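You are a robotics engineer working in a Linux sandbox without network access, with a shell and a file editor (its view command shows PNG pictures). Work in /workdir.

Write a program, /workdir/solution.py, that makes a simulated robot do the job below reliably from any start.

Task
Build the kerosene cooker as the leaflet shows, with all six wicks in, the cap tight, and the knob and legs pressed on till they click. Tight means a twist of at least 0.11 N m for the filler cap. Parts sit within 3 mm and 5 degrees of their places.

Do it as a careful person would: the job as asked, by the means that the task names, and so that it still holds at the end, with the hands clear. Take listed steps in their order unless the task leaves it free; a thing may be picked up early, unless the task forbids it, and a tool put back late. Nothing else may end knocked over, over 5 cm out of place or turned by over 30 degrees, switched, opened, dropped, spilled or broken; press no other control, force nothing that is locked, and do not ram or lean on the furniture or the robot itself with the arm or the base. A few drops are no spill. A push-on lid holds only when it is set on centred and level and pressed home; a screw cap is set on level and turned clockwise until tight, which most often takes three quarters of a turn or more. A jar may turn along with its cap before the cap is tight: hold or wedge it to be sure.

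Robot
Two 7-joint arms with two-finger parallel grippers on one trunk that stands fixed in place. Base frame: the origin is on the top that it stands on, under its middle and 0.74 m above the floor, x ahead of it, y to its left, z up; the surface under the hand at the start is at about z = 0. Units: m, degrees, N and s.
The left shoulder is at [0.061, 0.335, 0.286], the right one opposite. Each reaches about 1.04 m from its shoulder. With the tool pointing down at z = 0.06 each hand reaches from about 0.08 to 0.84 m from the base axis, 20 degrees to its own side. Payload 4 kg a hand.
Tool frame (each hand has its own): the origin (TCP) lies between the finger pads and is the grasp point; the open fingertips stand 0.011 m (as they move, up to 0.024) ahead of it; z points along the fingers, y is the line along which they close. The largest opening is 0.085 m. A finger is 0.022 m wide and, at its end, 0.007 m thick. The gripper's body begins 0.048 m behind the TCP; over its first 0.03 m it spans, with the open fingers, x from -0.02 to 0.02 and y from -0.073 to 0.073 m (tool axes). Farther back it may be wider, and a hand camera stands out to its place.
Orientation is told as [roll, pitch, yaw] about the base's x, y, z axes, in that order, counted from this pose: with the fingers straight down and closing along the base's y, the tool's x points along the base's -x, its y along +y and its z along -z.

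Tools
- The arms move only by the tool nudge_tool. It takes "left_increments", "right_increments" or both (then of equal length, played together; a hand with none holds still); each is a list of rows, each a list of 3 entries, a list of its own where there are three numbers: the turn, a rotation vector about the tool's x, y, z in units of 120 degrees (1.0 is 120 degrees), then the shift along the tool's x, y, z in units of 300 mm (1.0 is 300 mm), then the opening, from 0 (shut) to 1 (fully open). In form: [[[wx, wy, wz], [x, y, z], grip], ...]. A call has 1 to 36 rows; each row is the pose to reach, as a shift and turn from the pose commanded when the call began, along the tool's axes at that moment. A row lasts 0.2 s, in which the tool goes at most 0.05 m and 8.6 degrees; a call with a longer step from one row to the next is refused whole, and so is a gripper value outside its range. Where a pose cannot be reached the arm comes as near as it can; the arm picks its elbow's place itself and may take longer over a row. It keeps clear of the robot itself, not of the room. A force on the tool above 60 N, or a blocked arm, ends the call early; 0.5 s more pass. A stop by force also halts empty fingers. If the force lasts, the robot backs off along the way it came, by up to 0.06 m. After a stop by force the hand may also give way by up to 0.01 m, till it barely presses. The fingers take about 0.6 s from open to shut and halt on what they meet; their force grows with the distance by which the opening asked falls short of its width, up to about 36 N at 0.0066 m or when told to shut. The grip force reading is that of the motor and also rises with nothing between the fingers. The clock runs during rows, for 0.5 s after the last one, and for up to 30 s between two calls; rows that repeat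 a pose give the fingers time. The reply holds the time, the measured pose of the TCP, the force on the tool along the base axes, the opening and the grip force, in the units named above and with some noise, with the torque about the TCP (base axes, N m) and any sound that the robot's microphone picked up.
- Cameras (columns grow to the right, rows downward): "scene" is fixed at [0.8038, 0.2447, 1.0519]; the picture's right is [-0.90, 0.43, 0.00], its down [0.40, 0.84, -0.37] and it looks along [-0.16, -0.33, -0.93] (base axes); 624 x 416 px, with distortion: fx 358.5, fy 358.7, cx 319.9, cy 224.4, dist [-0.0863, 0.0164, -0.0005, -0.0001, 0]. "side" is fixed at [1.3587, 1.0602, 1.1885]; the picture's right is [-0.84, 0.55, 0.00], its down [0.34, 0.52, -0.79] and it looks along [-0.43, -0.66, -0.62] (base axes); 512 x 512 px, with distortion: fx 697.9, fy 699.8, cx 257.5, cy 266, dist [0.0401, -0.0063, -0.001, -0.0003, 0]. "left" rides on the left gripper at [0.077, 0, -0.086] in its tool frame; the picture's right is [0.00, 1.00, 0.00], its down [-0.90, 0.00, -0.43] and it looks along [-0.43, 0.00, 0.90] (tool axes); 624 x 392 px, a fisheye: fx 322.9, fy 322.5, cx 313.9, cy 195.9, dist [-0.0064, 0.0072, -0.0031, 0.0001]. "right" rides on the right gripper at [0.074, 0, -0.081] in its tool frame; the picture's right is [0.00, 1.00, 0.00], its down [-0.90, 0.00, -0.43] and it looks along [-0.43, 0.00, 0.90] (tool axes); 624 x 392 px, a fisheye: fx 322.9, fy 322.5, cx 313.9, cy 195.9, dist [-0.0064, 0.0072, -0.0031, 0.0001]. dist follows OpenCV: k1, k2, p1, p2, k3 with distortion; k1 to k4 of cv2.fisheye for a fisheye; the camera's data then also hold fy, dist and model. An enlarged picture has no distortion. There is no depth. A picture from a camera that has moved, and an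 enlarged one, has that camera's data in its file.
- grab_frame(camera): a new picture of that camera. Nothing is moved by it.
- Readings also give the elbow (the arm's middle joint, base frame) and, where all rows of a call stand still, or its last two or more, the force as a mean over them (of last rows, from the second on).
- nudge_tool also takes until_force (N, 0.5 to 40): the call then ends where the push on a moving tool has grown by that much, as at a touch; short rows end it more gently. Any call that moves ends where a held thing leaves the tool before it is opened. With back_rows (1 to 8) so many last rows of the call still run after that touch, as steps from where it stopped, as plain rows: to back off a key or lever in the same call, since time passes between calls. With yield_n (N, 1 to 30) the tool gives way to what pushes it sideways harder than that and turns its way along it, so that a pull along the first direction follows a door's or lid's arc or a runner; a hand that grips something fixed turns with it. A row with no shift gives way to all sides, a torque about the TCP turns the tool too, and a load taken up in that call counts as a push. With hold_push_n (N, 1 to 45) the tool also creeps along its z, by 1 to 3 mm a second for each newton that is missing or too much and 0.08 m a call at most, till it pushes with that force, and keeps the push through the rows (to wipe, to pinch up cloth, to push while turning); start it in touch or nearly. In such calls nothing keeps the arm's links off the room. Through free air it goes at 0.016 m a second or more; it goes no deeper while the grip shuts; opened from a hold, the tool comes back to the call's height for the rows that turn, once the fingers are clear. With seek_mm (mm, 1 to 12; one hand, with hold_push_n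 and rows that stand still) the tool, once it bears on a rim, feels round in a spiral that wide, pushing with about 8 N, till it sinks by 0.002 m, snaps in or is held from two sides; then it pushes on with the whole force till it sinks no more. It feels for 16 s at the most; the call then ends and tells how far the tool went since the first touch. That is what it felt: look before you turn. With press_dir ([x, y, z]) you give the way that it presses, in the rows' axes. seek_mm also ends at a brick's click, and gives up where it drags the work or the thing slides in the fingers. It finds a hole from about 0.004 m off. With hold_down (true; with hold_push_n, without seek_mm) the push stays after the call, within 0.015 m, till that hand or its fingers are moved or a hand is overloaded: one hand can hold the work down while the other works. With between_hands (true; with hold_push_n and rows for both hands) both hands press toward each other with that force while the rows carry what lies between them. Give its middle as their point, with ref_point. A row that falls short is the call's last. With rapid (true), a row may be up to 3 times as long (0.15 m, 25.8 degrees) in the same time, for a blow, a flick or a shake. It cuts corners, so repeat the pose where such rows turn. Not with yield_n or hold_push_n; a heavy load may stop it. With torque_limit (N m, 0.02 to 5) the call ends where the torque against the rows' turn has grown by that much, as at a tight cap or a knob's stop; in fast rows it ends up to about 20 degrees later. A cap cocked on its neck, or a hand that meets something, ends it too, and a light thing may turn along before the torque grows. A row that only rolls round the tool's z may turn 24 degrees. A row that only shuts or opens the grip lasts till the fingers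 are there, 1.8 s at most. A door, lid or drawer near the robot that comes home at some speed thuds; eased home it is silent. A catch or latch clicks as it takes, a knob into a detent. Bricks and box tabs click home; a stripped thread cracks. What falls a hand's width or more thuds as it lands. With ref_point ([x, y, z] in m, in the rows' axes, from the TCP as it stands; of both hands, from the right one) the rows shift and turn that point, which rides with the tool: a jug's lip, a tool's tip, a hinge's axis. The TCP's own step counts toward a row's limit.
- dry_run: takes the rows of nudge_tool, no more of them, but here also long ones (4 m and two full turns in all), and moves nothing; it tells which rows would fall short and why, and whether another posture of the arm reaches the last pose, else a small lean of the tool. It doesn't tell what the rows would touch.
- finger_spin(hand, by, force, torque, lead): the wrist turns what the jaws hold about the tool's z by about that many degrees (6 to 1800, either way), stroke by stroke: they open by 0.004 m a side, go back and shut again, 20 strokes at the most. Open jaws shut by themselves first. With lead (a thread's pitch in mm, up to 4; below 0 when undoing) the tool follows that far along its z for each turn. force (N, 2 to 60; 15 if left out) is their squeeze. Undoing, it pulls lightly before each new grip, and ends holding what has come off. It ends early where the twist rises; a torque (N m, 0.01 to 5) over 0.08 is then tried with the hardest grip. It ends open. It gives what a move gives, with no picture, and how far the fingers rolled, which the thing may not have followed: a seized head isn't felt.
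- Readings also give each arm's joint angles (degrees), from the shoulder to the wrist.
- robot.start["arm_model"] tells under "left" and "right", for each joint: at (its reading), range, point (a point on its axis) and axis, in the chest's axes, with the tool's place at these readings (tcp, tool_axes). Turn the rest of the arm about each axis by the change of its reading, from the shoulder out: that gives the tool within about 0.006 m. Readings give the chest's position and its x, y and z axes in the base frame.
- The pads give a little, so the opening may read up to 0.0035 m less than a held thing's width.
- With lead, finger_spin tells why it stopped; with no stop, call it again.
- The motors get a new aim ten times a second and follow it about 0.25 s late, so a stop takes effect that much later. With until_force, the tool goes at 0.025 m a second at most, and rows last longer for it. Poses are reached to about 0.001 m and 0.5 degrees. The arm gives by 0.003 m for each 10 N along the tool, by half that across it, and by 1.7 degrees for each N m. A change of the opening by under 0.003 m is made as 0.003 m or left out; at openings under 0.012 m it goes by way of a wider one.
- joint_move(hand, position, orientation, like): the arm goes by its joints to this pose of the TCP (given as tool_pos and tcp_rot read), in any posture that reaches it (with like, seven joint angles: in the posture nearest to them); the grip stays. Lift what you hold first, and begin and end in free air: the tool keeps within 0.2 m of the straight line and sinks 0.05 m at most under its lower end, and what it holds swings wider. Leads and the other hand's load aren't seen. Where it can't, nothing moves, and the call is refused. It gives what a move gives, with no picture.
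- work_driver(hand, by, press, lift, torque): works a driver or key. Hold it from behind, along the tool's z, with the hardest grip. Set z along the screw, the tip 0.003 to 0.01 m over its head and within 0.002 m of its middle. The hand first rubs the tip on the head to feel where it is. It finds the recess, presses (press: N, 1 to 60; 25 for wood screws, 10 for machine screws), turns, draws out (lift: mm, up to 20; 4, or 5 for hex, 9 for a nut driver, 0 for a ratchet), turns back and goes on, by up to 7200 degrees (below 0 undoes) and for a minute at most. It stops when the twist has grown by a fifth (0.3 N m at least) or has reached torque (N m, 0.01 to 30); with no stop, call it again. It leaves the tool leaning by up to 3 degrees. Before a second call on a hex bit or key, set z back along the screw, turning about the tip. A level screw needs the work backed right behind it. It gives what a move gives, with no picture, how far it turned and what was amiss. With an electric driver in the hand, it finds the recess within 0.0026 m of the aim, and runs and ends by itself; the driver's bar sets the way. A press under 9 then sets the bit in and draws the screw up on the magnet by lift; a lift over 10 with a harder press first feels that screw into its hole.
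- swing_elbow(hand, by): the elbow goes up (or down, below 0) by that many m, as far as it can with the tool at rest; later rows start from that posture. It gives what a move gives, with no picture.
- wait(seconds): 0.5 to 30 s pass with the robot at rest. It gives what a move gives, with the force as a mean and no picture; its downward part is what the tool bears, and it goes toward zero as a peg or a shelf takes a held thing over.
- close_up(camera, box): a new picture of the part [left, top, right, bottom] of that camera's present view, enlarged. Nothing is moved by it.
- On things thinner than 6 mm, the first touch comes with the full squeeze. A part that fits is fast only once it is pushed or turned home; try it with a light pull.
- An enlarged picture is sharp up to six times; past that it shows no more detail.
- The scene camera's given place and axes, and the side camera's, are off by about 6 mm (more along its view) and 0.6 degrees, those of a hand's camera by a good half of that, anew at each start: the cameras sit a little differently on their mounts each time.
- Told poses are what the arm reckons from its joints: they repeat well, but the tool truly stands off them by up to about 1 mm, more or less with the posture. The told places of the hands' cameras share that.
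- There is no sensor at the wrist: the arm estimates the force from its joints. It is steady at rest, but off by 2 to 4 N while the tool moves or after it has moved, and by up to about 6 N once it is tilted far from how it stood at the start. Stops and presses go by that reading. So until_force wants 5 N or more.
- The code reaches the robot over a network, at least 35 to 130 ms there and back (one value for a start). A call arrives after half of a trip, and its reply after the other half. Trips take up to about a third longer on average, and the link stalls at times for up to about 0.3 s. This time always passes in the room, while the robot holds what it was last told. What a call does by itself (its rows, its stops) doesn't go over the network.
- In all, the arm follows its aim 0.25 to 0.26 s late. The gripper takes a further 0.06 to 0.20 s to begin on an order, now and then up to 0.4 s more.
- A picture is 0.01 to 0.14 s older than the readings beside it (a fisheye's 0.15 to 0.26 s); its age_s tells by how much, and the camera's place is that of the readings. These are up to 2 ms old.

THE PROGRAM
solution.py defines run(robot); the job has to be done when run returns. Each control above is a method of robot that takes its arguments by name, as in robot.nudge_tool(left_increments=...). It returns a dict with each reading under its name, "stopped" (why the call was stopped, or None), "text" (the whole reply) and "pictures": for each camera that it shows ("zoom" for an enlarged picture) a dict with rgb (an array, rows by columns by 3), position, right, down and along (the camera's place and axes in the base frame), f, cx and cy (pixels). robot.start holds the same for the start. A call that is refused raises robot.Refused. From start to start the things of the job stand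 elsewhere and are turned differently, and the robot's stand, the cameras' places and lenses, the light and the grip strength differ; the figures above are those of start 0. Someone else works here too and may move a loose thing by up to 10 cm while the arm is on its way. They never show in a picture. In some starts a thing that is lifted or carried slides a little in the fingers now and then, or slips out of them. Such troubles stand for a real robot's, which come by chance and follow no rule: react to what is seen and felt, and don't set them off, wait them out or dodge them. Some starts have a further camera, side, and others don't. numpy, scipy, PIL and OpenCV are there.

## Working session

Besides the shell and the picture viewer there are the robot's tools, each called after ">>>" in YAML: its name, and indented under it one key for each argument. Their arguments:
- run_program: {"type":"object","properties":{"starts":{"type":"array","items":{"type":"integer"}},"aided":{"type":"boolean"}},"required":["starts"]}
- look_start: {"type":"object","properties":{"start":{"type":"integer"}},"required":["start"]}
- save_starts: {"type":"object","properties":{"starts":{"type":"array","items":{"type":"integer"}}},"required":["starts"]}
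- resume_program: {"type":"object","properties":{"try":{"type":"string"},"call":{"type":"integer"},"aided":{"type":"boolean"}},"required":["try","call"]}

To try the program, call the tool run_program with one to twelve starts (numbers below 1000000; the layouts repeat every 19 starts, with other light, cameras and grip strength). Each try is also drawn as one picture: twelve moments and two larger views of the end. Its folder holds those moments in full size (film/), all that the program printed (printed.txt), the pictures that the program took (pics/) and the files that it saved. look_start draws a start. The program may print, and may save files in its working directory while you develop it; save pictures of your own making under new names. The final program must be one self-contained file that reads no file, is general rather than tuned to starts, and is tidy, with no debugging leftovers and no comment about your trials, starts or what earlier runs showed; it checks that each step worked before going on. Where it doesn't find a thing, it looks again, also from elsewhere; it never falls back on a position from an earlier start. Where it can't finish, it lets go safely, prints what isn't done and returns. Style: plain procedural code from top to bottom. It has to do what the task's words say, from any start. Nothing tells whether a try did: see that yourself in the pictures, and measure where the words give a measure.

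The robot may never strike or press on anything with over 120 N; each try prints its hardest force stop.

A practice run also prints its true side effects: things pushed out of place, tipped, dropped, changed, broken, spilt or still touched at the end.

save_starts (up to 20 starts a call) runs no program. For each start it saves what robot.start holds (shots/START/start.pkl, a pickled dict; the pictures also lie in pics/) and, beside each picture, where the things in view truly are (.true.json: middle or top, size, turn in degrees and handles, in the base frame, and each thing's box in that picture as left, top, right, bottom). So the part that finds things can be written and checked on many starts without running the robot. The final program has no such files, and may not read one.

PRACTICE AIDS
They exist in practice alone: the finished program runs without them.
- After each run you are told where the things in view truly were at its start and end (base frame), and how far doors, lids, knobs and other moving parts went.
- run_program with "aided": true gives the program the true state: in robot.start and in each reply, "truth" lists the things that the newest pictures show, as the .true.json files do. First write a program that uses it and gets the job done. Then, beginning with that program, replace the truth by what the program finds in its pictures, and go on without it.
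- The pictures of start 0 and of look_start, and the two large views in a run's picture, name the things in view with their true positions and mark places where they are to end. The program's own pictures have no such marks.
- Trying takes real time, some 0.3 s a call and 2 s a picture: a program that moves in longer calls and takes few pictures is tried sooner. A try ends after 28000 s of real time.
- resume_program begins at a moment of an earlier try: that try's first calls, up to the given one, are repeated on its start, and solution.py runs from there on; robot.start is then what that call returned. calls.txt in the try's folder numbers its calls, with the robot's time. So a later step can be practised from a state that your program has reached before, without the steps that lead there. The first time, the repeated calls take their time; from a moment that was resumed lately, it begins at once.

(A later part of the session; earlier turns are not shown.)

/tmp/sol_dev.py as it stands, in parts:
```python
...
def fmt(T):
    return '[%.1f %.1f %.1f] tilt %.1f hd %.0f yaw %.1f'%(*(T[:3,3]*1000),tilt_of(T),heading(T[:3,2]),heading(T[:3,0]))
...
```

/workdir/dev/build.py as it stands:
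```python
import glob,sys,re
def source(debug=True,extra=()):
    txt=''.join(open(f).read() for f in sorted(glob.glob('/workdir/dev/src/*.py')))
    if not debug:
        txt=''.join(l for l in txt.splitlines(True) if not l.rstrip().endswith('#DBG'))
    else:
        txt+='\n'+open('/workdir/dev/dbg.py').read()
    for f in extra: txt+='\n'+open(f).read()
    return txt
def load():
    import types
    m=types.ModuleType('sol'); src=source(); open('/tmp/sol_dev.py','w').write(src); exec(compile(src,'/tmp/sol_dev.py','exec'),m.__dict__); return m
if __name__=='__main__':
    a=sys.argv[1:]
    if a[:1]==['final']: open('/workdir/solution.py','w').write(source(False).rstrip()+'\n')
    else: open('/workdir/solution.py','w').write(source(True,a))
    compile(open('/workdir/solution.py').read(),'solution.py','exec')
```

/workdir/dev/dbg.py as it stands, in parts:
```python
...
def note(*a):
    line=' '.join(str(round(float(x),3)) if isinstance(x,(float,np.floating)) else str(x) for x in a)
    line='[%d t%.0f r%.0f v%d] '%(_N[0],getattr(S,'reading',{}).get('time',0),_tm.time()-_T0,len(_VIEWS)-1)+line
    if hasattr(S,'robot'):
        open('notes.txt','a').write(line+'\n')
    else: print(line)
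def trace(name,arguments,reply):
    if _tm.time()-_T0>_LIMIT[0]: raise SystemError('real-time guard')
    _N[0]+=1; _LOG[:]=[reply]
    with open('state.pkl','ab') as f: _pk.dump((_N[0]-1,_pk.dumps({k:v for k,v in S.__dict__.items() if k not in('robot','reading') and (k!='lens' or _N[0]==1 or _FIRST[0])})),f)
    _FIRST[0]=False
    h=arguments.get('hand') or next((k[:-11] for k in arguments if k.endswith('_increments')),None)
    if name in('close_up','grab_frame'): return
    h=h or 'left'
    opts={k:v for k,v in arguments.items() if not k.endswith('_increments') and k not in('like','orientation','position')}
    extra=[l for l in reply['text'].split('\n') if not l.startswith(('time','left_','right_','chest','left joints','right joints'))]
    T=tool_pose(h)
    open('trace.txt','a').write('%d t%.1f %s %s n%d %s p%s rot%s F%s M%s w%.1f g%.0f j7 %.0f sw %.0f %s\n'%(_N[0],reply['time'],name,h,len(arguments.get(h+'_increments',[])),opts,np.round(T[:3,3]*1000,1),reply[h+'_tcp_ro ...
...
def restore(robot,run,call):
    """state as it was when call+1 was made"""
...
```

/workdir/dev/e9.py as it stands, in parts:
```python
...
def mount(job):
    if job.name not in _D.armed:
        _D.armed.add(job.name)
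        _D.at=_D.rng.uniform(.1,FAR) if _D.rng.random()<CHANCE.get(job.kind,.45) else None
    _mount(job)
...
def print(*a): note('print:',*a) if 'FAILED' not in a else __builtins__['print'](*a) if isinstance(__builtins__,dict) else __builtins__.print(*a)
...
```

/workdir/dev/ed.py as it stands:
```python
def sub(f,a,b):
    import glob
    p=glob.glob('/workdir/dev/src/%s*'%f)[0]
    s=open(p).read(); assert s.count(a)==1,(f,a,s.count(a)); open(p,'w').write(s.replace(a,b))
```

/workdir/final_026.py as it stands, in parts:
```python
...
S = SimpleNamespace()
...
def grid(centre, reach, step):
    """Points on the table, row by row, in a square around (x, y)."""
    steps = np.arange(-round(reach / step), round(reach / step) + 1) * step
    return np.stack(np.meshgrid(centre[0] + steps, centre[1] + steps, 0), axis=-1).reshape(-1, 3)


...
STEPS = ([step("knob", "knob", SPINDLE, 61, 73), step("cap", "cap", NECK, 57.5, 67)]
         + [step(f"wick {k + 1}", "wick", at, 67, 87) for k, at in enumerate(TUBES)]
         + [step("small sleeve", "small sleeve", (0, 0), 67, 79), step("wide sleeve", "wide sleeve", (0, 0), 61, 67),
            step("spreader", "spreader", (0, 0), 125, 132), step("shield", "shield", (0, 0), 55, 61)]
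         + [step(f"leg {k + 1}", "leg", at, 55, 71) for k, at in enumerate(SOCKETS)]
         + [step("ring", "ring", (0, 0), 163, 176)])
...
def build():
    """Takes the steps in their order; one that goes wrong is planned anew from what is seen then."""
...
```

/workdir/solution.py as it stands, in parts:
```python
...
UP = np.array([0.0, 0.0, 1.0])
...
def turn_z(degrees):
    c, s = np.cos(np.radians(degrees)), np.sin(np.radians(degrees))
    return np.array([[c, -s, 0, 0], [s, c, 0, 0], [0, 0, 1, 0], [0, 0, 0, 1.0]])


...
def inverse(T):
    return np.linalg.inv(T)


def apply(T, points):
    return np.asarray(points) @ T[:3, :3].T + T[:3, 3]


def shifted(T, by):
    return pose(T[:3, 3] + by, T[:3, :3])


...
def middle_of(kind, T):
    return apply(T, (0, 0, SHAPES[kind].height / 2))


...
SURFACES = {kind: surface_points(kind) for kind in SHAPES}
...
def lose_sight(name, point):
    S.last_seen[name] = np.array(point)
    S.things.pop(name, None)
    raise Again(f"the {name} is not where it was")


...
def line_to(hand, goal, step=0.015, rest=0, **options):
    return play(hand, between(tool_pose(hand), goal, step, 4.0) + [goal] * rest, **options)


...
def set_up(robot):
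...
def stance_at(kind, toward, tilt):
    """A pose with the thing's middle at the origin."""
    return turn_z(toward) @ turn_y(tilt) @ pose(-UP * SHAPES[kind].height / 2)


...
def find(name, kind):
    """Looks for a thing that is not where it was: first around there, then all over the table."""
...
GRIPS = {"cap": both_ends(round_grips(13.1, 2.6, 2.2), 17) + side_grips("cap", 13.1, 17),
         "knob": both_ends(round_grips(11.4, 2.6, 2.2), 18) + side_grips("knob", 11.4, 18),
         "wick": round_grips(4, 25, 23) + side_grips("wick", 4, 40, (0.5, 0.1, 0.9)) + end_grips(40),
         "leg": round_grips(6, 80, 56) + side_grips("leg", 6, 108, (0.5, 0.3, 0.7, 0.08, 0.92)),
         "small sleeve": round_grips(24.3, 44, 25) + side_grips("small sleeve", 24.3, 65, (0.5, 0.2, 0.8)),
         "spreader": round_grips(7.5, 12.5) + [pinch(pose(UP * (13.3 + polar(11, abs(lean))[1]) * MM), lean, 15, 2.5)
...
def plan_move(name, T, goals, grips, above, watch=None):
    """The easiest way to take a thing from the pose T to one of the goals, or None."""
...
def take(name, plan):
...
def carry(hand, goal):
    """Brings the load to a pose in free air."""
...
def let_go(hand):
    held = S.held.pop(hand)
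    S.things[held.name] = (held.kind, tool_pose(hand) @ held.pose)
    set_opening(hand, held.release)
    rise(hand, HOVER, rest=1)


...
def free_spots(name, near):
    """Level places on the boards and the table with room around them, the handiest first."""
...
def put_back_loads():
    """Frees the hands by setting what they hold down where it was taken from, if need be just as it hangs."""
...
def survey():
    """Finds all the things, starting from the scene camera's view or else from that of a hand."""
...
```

```bash
cd /workdir/runs; grep -n -m40 "" 025_start21/notes.txt | sed -n 14,40p | cut -c1-190; echo; grep -n -B14 -A3 "FAILED spreader" 025_start23/notes.txt | cut -c1-190; sed -n 118,130p 025_start21/calls.txt | cut -c1-120; sed -n 315,324p 025_start23/calls.txt | cut -c1-120
```

```text
14:[24 t86 r173 v8] tank [0.74] [507.8 -8.2 5.3] tilt 0.3 hd 110 yaw 2.9
15:[26 t90 r182 v9] tank [0.71] [514.2 -1.9 1.4] tilt 0.2 hd -131 yaw 2.9
16:[28 t94 r191 v10] tank [0.71] [508.2 5.2 3.7] tilt 0.2 hd -88 yaw 2.9
17:[28 t94 r191 v10] calibration left [ 1.07  5.91  4.85 -0.22  0.07  0.23 -3.1  -7.07 -0.07 -0.18] [[-0.1, -0.05, 0.09, -0.07, 0.08, 0.03], [0.08, 0.11, 0.01, -0.04, -0.01, -0.04], [-0.0, 0
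18:[32 t100 r209 v12] wick 0.537 0.619 [-113.5 -2.3 9.3] tilt 0.0 hd -163 yaw -0.1
19:[32 t100 r214 v12] ring 0.763 [515.5 251.6 9.0] tilt 0.1 hd -118 yaw 1.4
20:[32 t100 r231 v12] knob 0.716 [472.8 426.5 11.5] tilt 90.0 hd 91 yaw 90.5
21:[32 t100 r233 v12] leaflet 0.717 [-3.3 21.4 0.0] tilt 0.0 hd 48 yaw 1.2
22:[37 t123 r269 v14] examine knob 0.717 0.643 [473.4 425.5 11.5] tilt 89.9 hd 89 yaw 89.4
23:[39 t128 r278 v15] bore knob 0 0.785 0.387
24:[39 t128 r282 v15] set aside knob [472.3 433.9 0.0] tilt 0.0 hd 91 yaw -120.0
25:[39 t128 r282 v15] take knob left lean -40 True cost 3.308
26:[41 t135 r294 v16] look knob 0.649 [472.9 426.4 11.6] tilt 90.0 hd 89 yaw -93.3 [0.5 1.4 0.1]
27:[44 t140 r302 v16] gripped 22.4 30.6 [-0.1 -0.   0.2]
28:[47 t148 r323 v17] load 0.739 [-0.2 -0.1  0.4] 0.431 loose 0.734 [-0.2 -0.1  0.4] 0.438
29:[49 t151 r330 v17] lowered [-0.4  0.2  0.5] False [-1.2, -2.6, 4.0] 
30:[51 t154 r335 v17] print: the knob has been set down for a new grip
31:[51 t154 r335 v17] again: the knob has been set down for a new grip
32:[51 t154 r335 v17] take knob left lean 0 True cost 0.61
33:[53 t160 r345 v18] bore knob 1 0.017 0.899
34:[53 t160 r345 v18] look knob 0.647 [471.5 434.5 0.1] tilt 0.0 hd 102 yaw 106.1 [-0.9  0.6  0.1]
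35:[56 t165 r353 v18] gripped 22.7 30.6 [-0.4 -0.4  0.5]
36:[57 t166 r357 v18] DROP knob 9 17 [463.3 191.2 51.9] tilt 0.0 hd -114 yaw 97.2
37:[60 t173 r368 v18] print: the knob slipped out of the fingers
38:[60 t173 r368 v18] dropped knob [460.5 118.3 128.0] tilt 0.3 hd 161 yaw 94.5
39:[60 t173 r368 v18] print: the knob is not where it was
40:[60 t173 r368 v18] again: the knob is not where it was

231-[399 t1102 r2296 v122] print: the spreader is not where it was
232-[399 t1102 r2296 v122] again: the spreader is not where it was
233-[404 t1113 r2349 v124] find spreader 0.49 [551.1 -117.8 24.2] tilt 145.8 hd 29 yaw -150.2
234-[408 t1148 r2398 v126] examine spreader 0.396 0.547 [559.4 -113.3 11.4] tilt 35.7 hd -152 yaw 42.7
235-[408 t1148 r2399 v126] take spreader left lean -40 True cost 4.435
236-[412 t1166 r2429 v127] second look spreader 0.405 0.33 [559.2 -113.4 10.9] tilt 35.4 hd -151 yaw 30.9
237-[412 t1166 r2429 v127] print: the spreader is not where it was
238-[412 t1166 r2429 v127] again: the spreader is not where it was
239-[418 t1188 r2464 v129] find spreader 0.538 [551.8 -117.3 24.1] tilt 145.6 hd 28 yaw -150.9
240-[423 t1200 r2490 v131] examine spreader 0.399 0.535 [559.6 -112.8 11.1] tilt 35.5 hd -151 yaw 29.3
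241-[423 t1200 r2492 v131] take spreader left lean 40 True cost 4.55
242-[428 t1223 r2527 v132] second look spreader 0.532 0.377 [559.5 -113.7 11.8] tilt 34.4 hd -154 yaw 22.2
243-[428 t1223 r2528 v132] print: the spreader is not where it was
244-[428 t1223 r2528 v132] again: the spreader is not where it was
245:[428 t1223 r2528 v132] FAILED spreader the spreader could not be fitted
246-[428 t1223 r2529 v132] take shield right lean 0 True cost 1.546
247-[432 t1240 r2552 v133] look shield 0.879 [477.8 -421.7 8.8] tilt 0.1 hd -169 yaw -19.0 [ 0.5 -0.1  0. ]
248-[435 t1246 r2561 v133] gripped 3.2 25.0 [ 0.4 -0.2  0.3]
118 330.1 s nudge_tool
119 330.2 s close_up
120 333.9 s nudge_tool
121 334.0 s close_up
122 337.8 s nudge_tool
123 337.9 s close_up
124 344.1 s nudge_tool
125 344.2 s close_up
126 354.7 s nudge_tool
127 354.8 s close_up
128 355.9 s nudge_tool
129 358.3 s nudge_tool
130 360.1 s nudge_tool
315 873.1 s nudge_tool
316 875.0 s nudge_tool
317 876.4 s nudge_tool
318 879.7 s nudge_tool
319 881.1 s nudge_tool
320 882.7 s nudge_tool
321 885.1 s nudge_tool
322 885.2 s close_up
323 888.4 s nudge_tool
324 888.5 s close_up
```

```bash
cd /workdir/runs; grep -n -B16 -A2 "FAILED cap" 025_start21/notes.txt | head -30| cut -c1-190; echo; awk '/^\[3[01][0-9] /||/^\[32[0-9] /' 025_start23/notes.txt | cut -c1-170; grep -h FAILED 025_start*/notes.txt | cut -c1-120 | sort | uniq -c | sort -k1,1nr | head -20
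```

```text
60-[92 t255 r568 v28] push [ 0.3  0.5 -1.1] False [-3.2, -4.8, 22.8] snap
61-[95 t258 r576 v29] seat knob 0.674 [-1.2 -1.1  2.7] 1.489
62-[95 t258 r576 v29] take cap left lean 0 True cost 1.377
63-[98 t270 r597 v30] bore cap 1 0.014 0.825
64-[98 t270 r597 v30] look cap 0.729 [403.5 -261.2 6.5] tilt 29.0 hd 177 yaw 178.4 [-0.3 -0.1  0.1]
65-[101 t276 r605 v30] gripped 26.0 30.7 [-0.3 -0.2  0.5]
66-[102 t277 r608 v30] DROP cap 15 20 [567.4 -29.7 104.7] tilt 4.0 hd -137 yaw -137.5
67-[105 t285 r622 v30] print: the cap slipped out of the fingers
68-[105 t285 r622 v30] dropped cap [590.7 -0.5 123.5] tilt 0.3 hd 133 yaw -132.6
69-[105 t285 r622 v30] print: the cap is not where it was
70-[105 t285 r622 v30] again: the cap is not where it was
71-[110 t298 r652 v32] find cap 0.704 [623.7 -4.7 13.1] tilt 90.0 hd 71 yaw 71.3
72-[116 t321 r694 v34] examine cap 0.695 0.678 [623.5 -3.1 13.1] tilt 90.4 hd 72 yaw -108.1
73-[119 t330 r708 v35] bore cap 1 0.599 0.541
74-[123 t338 r728 v37] examine cap 0.705 0.685 [624.4 -3.0 13.1] tilt 90.4 hd 72 yaw -108.1
75-[125 t344 r737 v38] bore cap 1 0.597 0.537
76:[125 t344 r745 v38] FAILED cap there is no way to grip the cap
77-[125 t344 r745 v38] take wick 1 left lean 0 True cost 0.81
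78-[127 t355 r761 v39] look wick 1 0.759 [657.6 375.4 9.0] tilt 0.1 hd -25 yaw 60.0 [ 0.4  0.4 -0. ]

[302 t850 r1807 v87] gripped 4.0 25.7 [-0.3 -0.1 -0.1]
[305 t855 r1821 v88] tank 0.818 [452.5 -28.4 -0.1] tilt 0.0 hd -99 yaw 179.2 [-0.2  0.7 -0.3]
[306 t855 r1824 v89] load 0.74 [-0.8 -0.1  0.3] 0.313 loose 0.735 [-0.8 -0.1  0.3] 0.25
[308 t863 r1841 v89] lowered [0.7 0.9 0.5] False [-1.4, 2.6, 3.6] 
[311 t866 r1849 v90] seat wide sleeve 0.924 [0.8 0.4 0.5] 0.041
[311 t866 r1849 v90] take spreader right lean 0 True cost 0.514
[313 t869 r1856 v91] look spreader 0.841 [641.6 -299.8 8.9] tilt 0.1 hd 152 yaw -168.6 [-0.2  0.7 -0.1]
[316 t875 r1864 v91] gripped 14.8 28.8 [ 0.2 -0.2  0.3]
[317 t876 r1868 v91] DROP spreader 8 18 [544.6 -160.4 106.2] tilt 0.6 hd -65 yaw -144.4
[320 t883 r1878 v91] print: the spreader slipped out of the fingers
[320 t883 r1878 v91] dropped spreader [507.4 -106.9 191.4] tilt 0.7 hd -36 yaw -135.0
[320 t883 r1878 v91] print: the spreader is not where it was
[320 t883 r1878 v91] again: the spreader is not where it was
[324 t888 r1894 v93] find spreader 0.553 [556.3 -134.6 23.9] tilt 145.8 hd 60 yaw -121.0
[328 t898 r1916 v95] examine spreader 0.464 0.569 [560.9 -125.3 11.5] tilt 35.7 hd -119 yaw 56.8
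      1 [1123 t3011 r6635 v350] FAILED shield there is no way to grip the shield
      1 [1127 t3023 r6666 v352] FAILED leg 1 there is no way to grip the leg 1
      1 [1249 t3267 r7141 v372] FAILED leg 2 the leg 2 could not be fitted
      1 [125 t344 r745 v38] FAILED cap there is no way to grip the cap
      1 [232 t958 r2063 v70] FAILED wick 1 the wick 1 could not be fitted
      1 [238 t739 r1669 v74] FAILED wick 3 there is no way to grip the wick 3
      1 [269 t844 r1953 v89] FAILED wick 5 there is no way to grip the wick 5
      1 [278 t849 r1867 v93] FAILED small sleeve the small sleeve is nowhere to be seen
      1 [428 t1223 r2528 v132] FAILED spreader the spreader could not be fitted
      1 [493 t1398 r2892 v154] FAILED leg 1 there is no way to grip the leg 1
      1 [608 t2243 r4859 v229] FAILED small sleeve the small sleeve is nowhere to be seen
      1 [613 t1927 r4303 v190] FAILED ring the ring is nowhere to be seen
      1 [639 t1819 r4169 v197] FAILED ring the ring is nowhere to be seen
      1 [960 t2758 r6019 v333] FAILED wide sleeve the wide sleeve could not be fitted
```

```bash
cd /workdir/dev; cat > /tmp/p.py <<'EOF'
from ed import sub
sub('80','''    except (Again, Trouble, robot.Refused) as reason:
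        print(f"stopped: {reason}; not done:"''','''    except Exception as reason:
        print(f"stopped: {reason}; not done:"''')
sub('80','grid(near, 0.6, 0.02)','grid(near, 0.5, 0.02)')
EOF
PYTHONPATH=. python3 /tmp/p.py
sed -i "s/raise SystemError('real-time guard')/raise SystemExit('real-time guard')/" dbg.py
cat > e11.py <<'EOF'
def run(robot):
    t=robot.start['time']
    if t<500:
        restore(robot,'025_start21',125); del STEPS[2:]
    else:
        restore(robot,'025_start23',320); del STEPS[11:]
        STEPS[:]=[j for j in STEPS if j.name in S.done or j.name=='spreader']
    _LIMIT[0]=1500
    note('resumed',S.done,list(S.held),list(S.things))
    try:
        build()
    except (Again, Trouble, robot.Refused) as reason:
        note("stopped:", reason); print(reason)
    note("end", len(S.done))
EOF
python3 build.py e11.py; python3 lint.py
```

```text
undefined set()
2081 lines
```

>>> resume_program:
  try: "025_start21"
  call: 125

```text
start 21: the program crashed; ended at 589 s after 75 calls; force stops 0; side effects: none; picture: runs/027_start21/film.png
truly, at the start (base frame, m): cooker tank middle [0.506, -0.003, 0.044], turned 93.0 degrees; wick middle [0.663, 0.175, 0.029], turned 91.0 degrees; wick middle [0.662, 0.215, 0.029], turned 91.0 degrees; wick middle [0.661, 0.255, 0.029], turned 91.0 degrees; wick middle [0.66, 0.295, 0.029], turned 91.0 degrees; wick middle [0.659, 0.335, 0.029], turned 91.0 degrees; wick middle [0.658, 0.375, 0.029], turned 91.0 degrees; small flame sleeve middle [0.699, -0.454, 0.038], turned -45.0 degrees; wide flame sleeve middle [0.557, -0.189, 0.047], turned 83.0 degrees; heat shield middle [0.534, -0.397, 0.059], turned -89.0 degrees; flame spreader middle [0.65, -0.359, 0.022], turned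 64.0 degrees; pan ring middle [0.507, 0.251, 0.023], turned 91.0 degrees; filler cap middle [0.399, -0.262, 0.014], turned -132.0 degrees; wick knob middle [0.474, 0.435, 0.011], turned 0.0 degrees; cooker leg middle [0.438, -0.377, 0.07], turned 89.0 degrees; cooker leg middle [0.439, -0.307, 0.07], turned 89.0 degrees
truly, at the end (base frame, m): cooker tank middle [0.505, -0.004, 0.044], turned 94.0 degrees; wick middle [0.663, 0.175, 0.029], turned 91.0 degrees; wick middle [0.662, 0.215, 0.029], turned 91.0 degrees; wick middle [0.661, 0.255, 0.029], turned 91.0 degrees; wick middle [0.66, 0.295, 0.029], turned 91.0 degrees; wick middle [0.659, 0.335, 0.029], turned 91.0 degrees; wick middle [0.658, 0.375, 0.029], turned 91.0 degrees; small flame sleeve middle [0.699, -0.454, 0.038], turned -45.0 degrees; wide flame sleeve middle [0.557, -0.189, 0.047], turned 83.0 degrees; heat shield middle [0.534, -0.397, 0.059], turned -89.0 degrees; flame spreader middle [0.65, -0.359, 0.022], turned 64.0 degrees; pan ring middle [0.507, 0.251, 0.023], turned 91.0 degrees; filler cap middle [0.589, 0.001, 0.066], turned 82.0 degrees; wick knob middle [0.458, 0.066, 0.07], turned -165.0 degrees; cooker leg middle [0.438, -0.377, 0.07], turned 89.0 degrees; cooker leg middle [0.439, -0.307, 0.07], turned 89.0 degrees
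the cap is not where it was
the cap has been set down anew
the cap has been set down anew
real-time guard
```

```bash
cd /workdir/runs; cat 027_start21/notes.txt | cut -c1-230; tail -5 027_start21/trace.txt | cut -c1-250
```

```text
[125 t344 r863 v-1] resumed ['knob'] [] ['tank', 'left board', 'right board', 'leaflet', 'leg 1', 'leg holder 1', 'leg 2', 'leg holder 2', 'leg 3', 'leg holder 3', 'shield', 'wide sleeve', 'small sleeve', 'spreader', 'wick 1', 'wi
[129 t352 r894 v1] examine cap 0.713 0.678 [623.4 -3.6 13.2] tilt 90.4 hd 72 yaw -108.3
[131 t356 r903 v2] bore cap 1 0.592 0.538
[131 t356 r910 v2] shove cap left [633.5 -22.6 25.6] tilt 180.0 hd 180 yaw -0.0 [633.5 41.4 25.6] tilt 180.0 hd 180 yaw -0.0 [629.0 71.5 13.2] tilt 89.5 hd -107 yaw 72.7
[136 t380 r969 v2] again: the cap is not where it was
[142 t394 r1012 v4] find cap 0.693 [627.0 55.5 13.1] tilt 90.1 hd 92 yaw -87.5
[146 t403 r1037 v6] examine cap 0.684 0.609 [626.6 72.7 12.8] tilt 89.5 hd -88 yaw -87.7
[148 t405 r1044 v7] bore cap 0 0.566 0.386
[152 t412 r1066 v9] examine cap 0.698 0.606 [626.7 72.8 12.9] tilt 89.5 hd -88 yaw -87.8
[154 t415 r1073 v10] bore cap 0 0.546 0.387
[154 t415 r1095 v10] set aside cap [422.7 370.5 22.1] tilt 90.0 hd -60 yaw -57.2
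[154 t415 r1095 v10] take cap left lean 50 False cost 4.85
[156 t440 r1143 v11] bore cap 0 0.825 0.798
[156 t440 r1143 v11] look cap 0.665 [626.2 71.7 12.9] tilt 89.3 hd -88 yaw -85.8 [-0.1  0.1  0.1]
[159 t444 r1155 v11] gripped 25.2 30.0 [-0.1 -0.7  0.8]
[163 t453 r1188 v12] load 0.784 [-0.4 -0.   0.2] 2.0 loose 0.794 [-0.4 -0.   0.2] 2.247
[165 t457 r1199 v12] lowered [0.2 0.8 0.7] False [-0.6, -1.9, 2.6] 
[167 t460 r1207 v12] again: the cap has been set down anew
[172 t472 r1233 v14] examine cap 0.761 0.671 [424.4 373.6 21.9] tilt 89.9 hd -60 yaw -59.9
[175 t476 r1240 v15] bore cap 0 0.933 0.55
[175 t476 r1242 v15] set aside cap [509.5 364.7 9.0] tilt 0.0 hd 90 yaw 90.0
[175 t476 r1242 v15] take cap left lean 50 True cost 3.365
[177 t483 r1251 v16] bore cap 1 0.026 0.802
[177 t483 r1251 v16] look cap 0.765 [424.4 372.6 22.2] tilt 89.9 hd -60 yaw 120.3 [-0.7  0.6  0.2]
[180 t488 r1264 v16] gripped 26.0 30.5 [-0.   0.  -0.1]
[183 t494 r1285 v17] load 0.798 [-0.6 -0.1 -0.5] 0.44 loose 0.814 [ 0.  -0.1  2.5] 7.972
[185 t498 r1297 v17] lowered [ 0.2 -0.4  0.3] False [-1.1, -3.8, 4.3] 
[187 t501 r1304 v17] again: the cap has been set down anew
[187 t501 r1304 v17] take cap left lean 0 True cost 0.676
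[189 t504 r1313 v18] bore cap 1 0.018 0.902
[189 t504 r1313 v18] look cap 0.644 [509.3 364.2 9.0] tilt 0.1 hd -20 yaw 75.0 [-0.1 -0.5 -0. ]
[192 t509 r1325 v18] gripped 25.6 30.8 [ 0.5 -0.4  0.5]
[195 t514 r1349 v19] tank 0.821 [505.0 -3.8 0.4] tilt 0.0 hd -58 yaw 3.6 [-0.2 -0.7  0.1]
[196 t514 r1352 v20] load 0.797 [-0.7  0.  -0.2] 0.175 loose 0.797 [-0.6  0.  -0.2] 0.195
[199 t522 r1378 v20] felt [-1.4 -0.1  3.2] True [0.3, -0.8, 1.7] 
193 t510.2 nudge_tool left n4 {} p[509.5 363.7  66.3] rot[0.2, 0.1, 74.8] F[-0.7, -1.0, 0.1] M[0.17, -0.08, 0.03] w25.6 g31 j7 104 sw 4 []
194 t514.5 nudge_tool left n17 {} p[589.9   0.2 110.9] rot[0.0, -0.5, 32.3] F[0.0, -0.4, 1.2] M[-0.05, 0.06, 0.04] w25.6 g31 j7 108 sw 12 []
197 t516.0 nudge_tool left n2 {} p[589.1   1.5 103.4] rot[-0.1, 0.1, 32.3] F[-0.1, -1.3, 0.1] M[0.16, 0.08, 0.09] w25.6 g31 j7 108 sw 12 []
198 t517.4 nudge_tool left n4 {} p[589.3   1.1  96.4] rot[0.0, -0.5, 32.3] F[-0.5, -2.8, -0.6] M[0.32, 0.02, 0.06] w25.6 g31 j7 108 sw 12 []
199 t521.6 nudge_tool left n2 {'hold_push_n': 5, 'seek_mm': 4, 'press_dir': [0.008726535498374058, -4.336808689942018e-19, 0.9999619230641712]} p[587.6   0.9  87.7] rot[0.0, -0.5, 32.4] F[0.3, -0.8, 1.7] M[0.15, -0.06, -0.08] w25.6 g30 j7 107 sw 12 [
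```

```bash
cd /workdir/dev; sed -n '1,/^    _mount(job)/p' e9.py > e12.py; cat >> e12.py <<'EOF'
def tip_spreader():
    kind,T=S.things['spreader']
    stances=[stance_at(kind,toward,107) for toward in range(0,360,30)]
    stances=[shifted(st,UP*(0.012-apply(st,SURFACES[kind])[:,2].min())) for st in stances]
    for spot in free_spots('spreader',middle_of(kind,T)):
        goals=[shifted(st,spot)@turn_z(a) for st in stances for a in range(0,360,15)]
        plan=plan_move('spreader',T,goals,[g for g in GRIPS[kind] if g.mounts and abs(g.lean)>45],0.04)
        if plan:
            take('spreader',plan); carry(plan.hand,shifted(plan.goal,UP*.04)); line_to(plan.hand,plan.goal@inverse(S.held[plan.hand].pose),.004)
            S.held[plan.hand].release=.05; let_go(plan.hand); note('TIPPED',fmt(plan.goal))
            lose_sight('spreader',middle_of(kind,plan.goal))
    note('cannot tip')
def run(robot):
    _LIMIT[0]=1700
    set_up(robot); _D.armed=set(); _D.rng=_rnd.Random(str(robot.start['left_tool_pos'])+str(robot.start['pictures']['scene']['f'])+'c')
    survey()
    every=list(STEPS); pick=lambda *n:[j for j in every if j.name in n]
    if _D.rng.random()<.5:
        for _ in range(3):
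            try:
                if 'spreader' not in S.things: find('spreader','spreader')
                tip_spreader(); break
            except Again as e:
                if 'spreader' not in S.things and not S.held: break
                put_back_loads()
        STEPS[:]=pick('knob','cap','small sleeve','spreader'); S.done+=['knob','cap']; _D.armed|={'small sleeve','spreader'}
        move=move_tank
        def move_only(T):
            keep={n:S.things.get(n) for n in('knob','cap')}; d=S.done[:]; S.done[:]=[n for n in d if n not in keep]; move(T); S.done[:]=d
        globals()['move_tank']=move_only
    else:
        STEPS[:]=pick('knob','cap','wick 1','wick 2','leg 1')
    try: build()
    except Trouble as e:
        note('FAILED',e); put_back_loads()
    note('end',S.done)
def print(*a): note('print:',*a)
FAR=1.0; CHANCE={'wick':.9,'leg':1,'cap':.8,'knob':.8}
EOF
sed -i 's/_D.rng.uniform(.1,FAR)/_D.rng.uniform(.45,FAR)/' e12.py
python3 build.py e12.py; python3 -c "import ast;ast.parse(open('/workdir/solution.py').read())"
```

```text
(no output)
```

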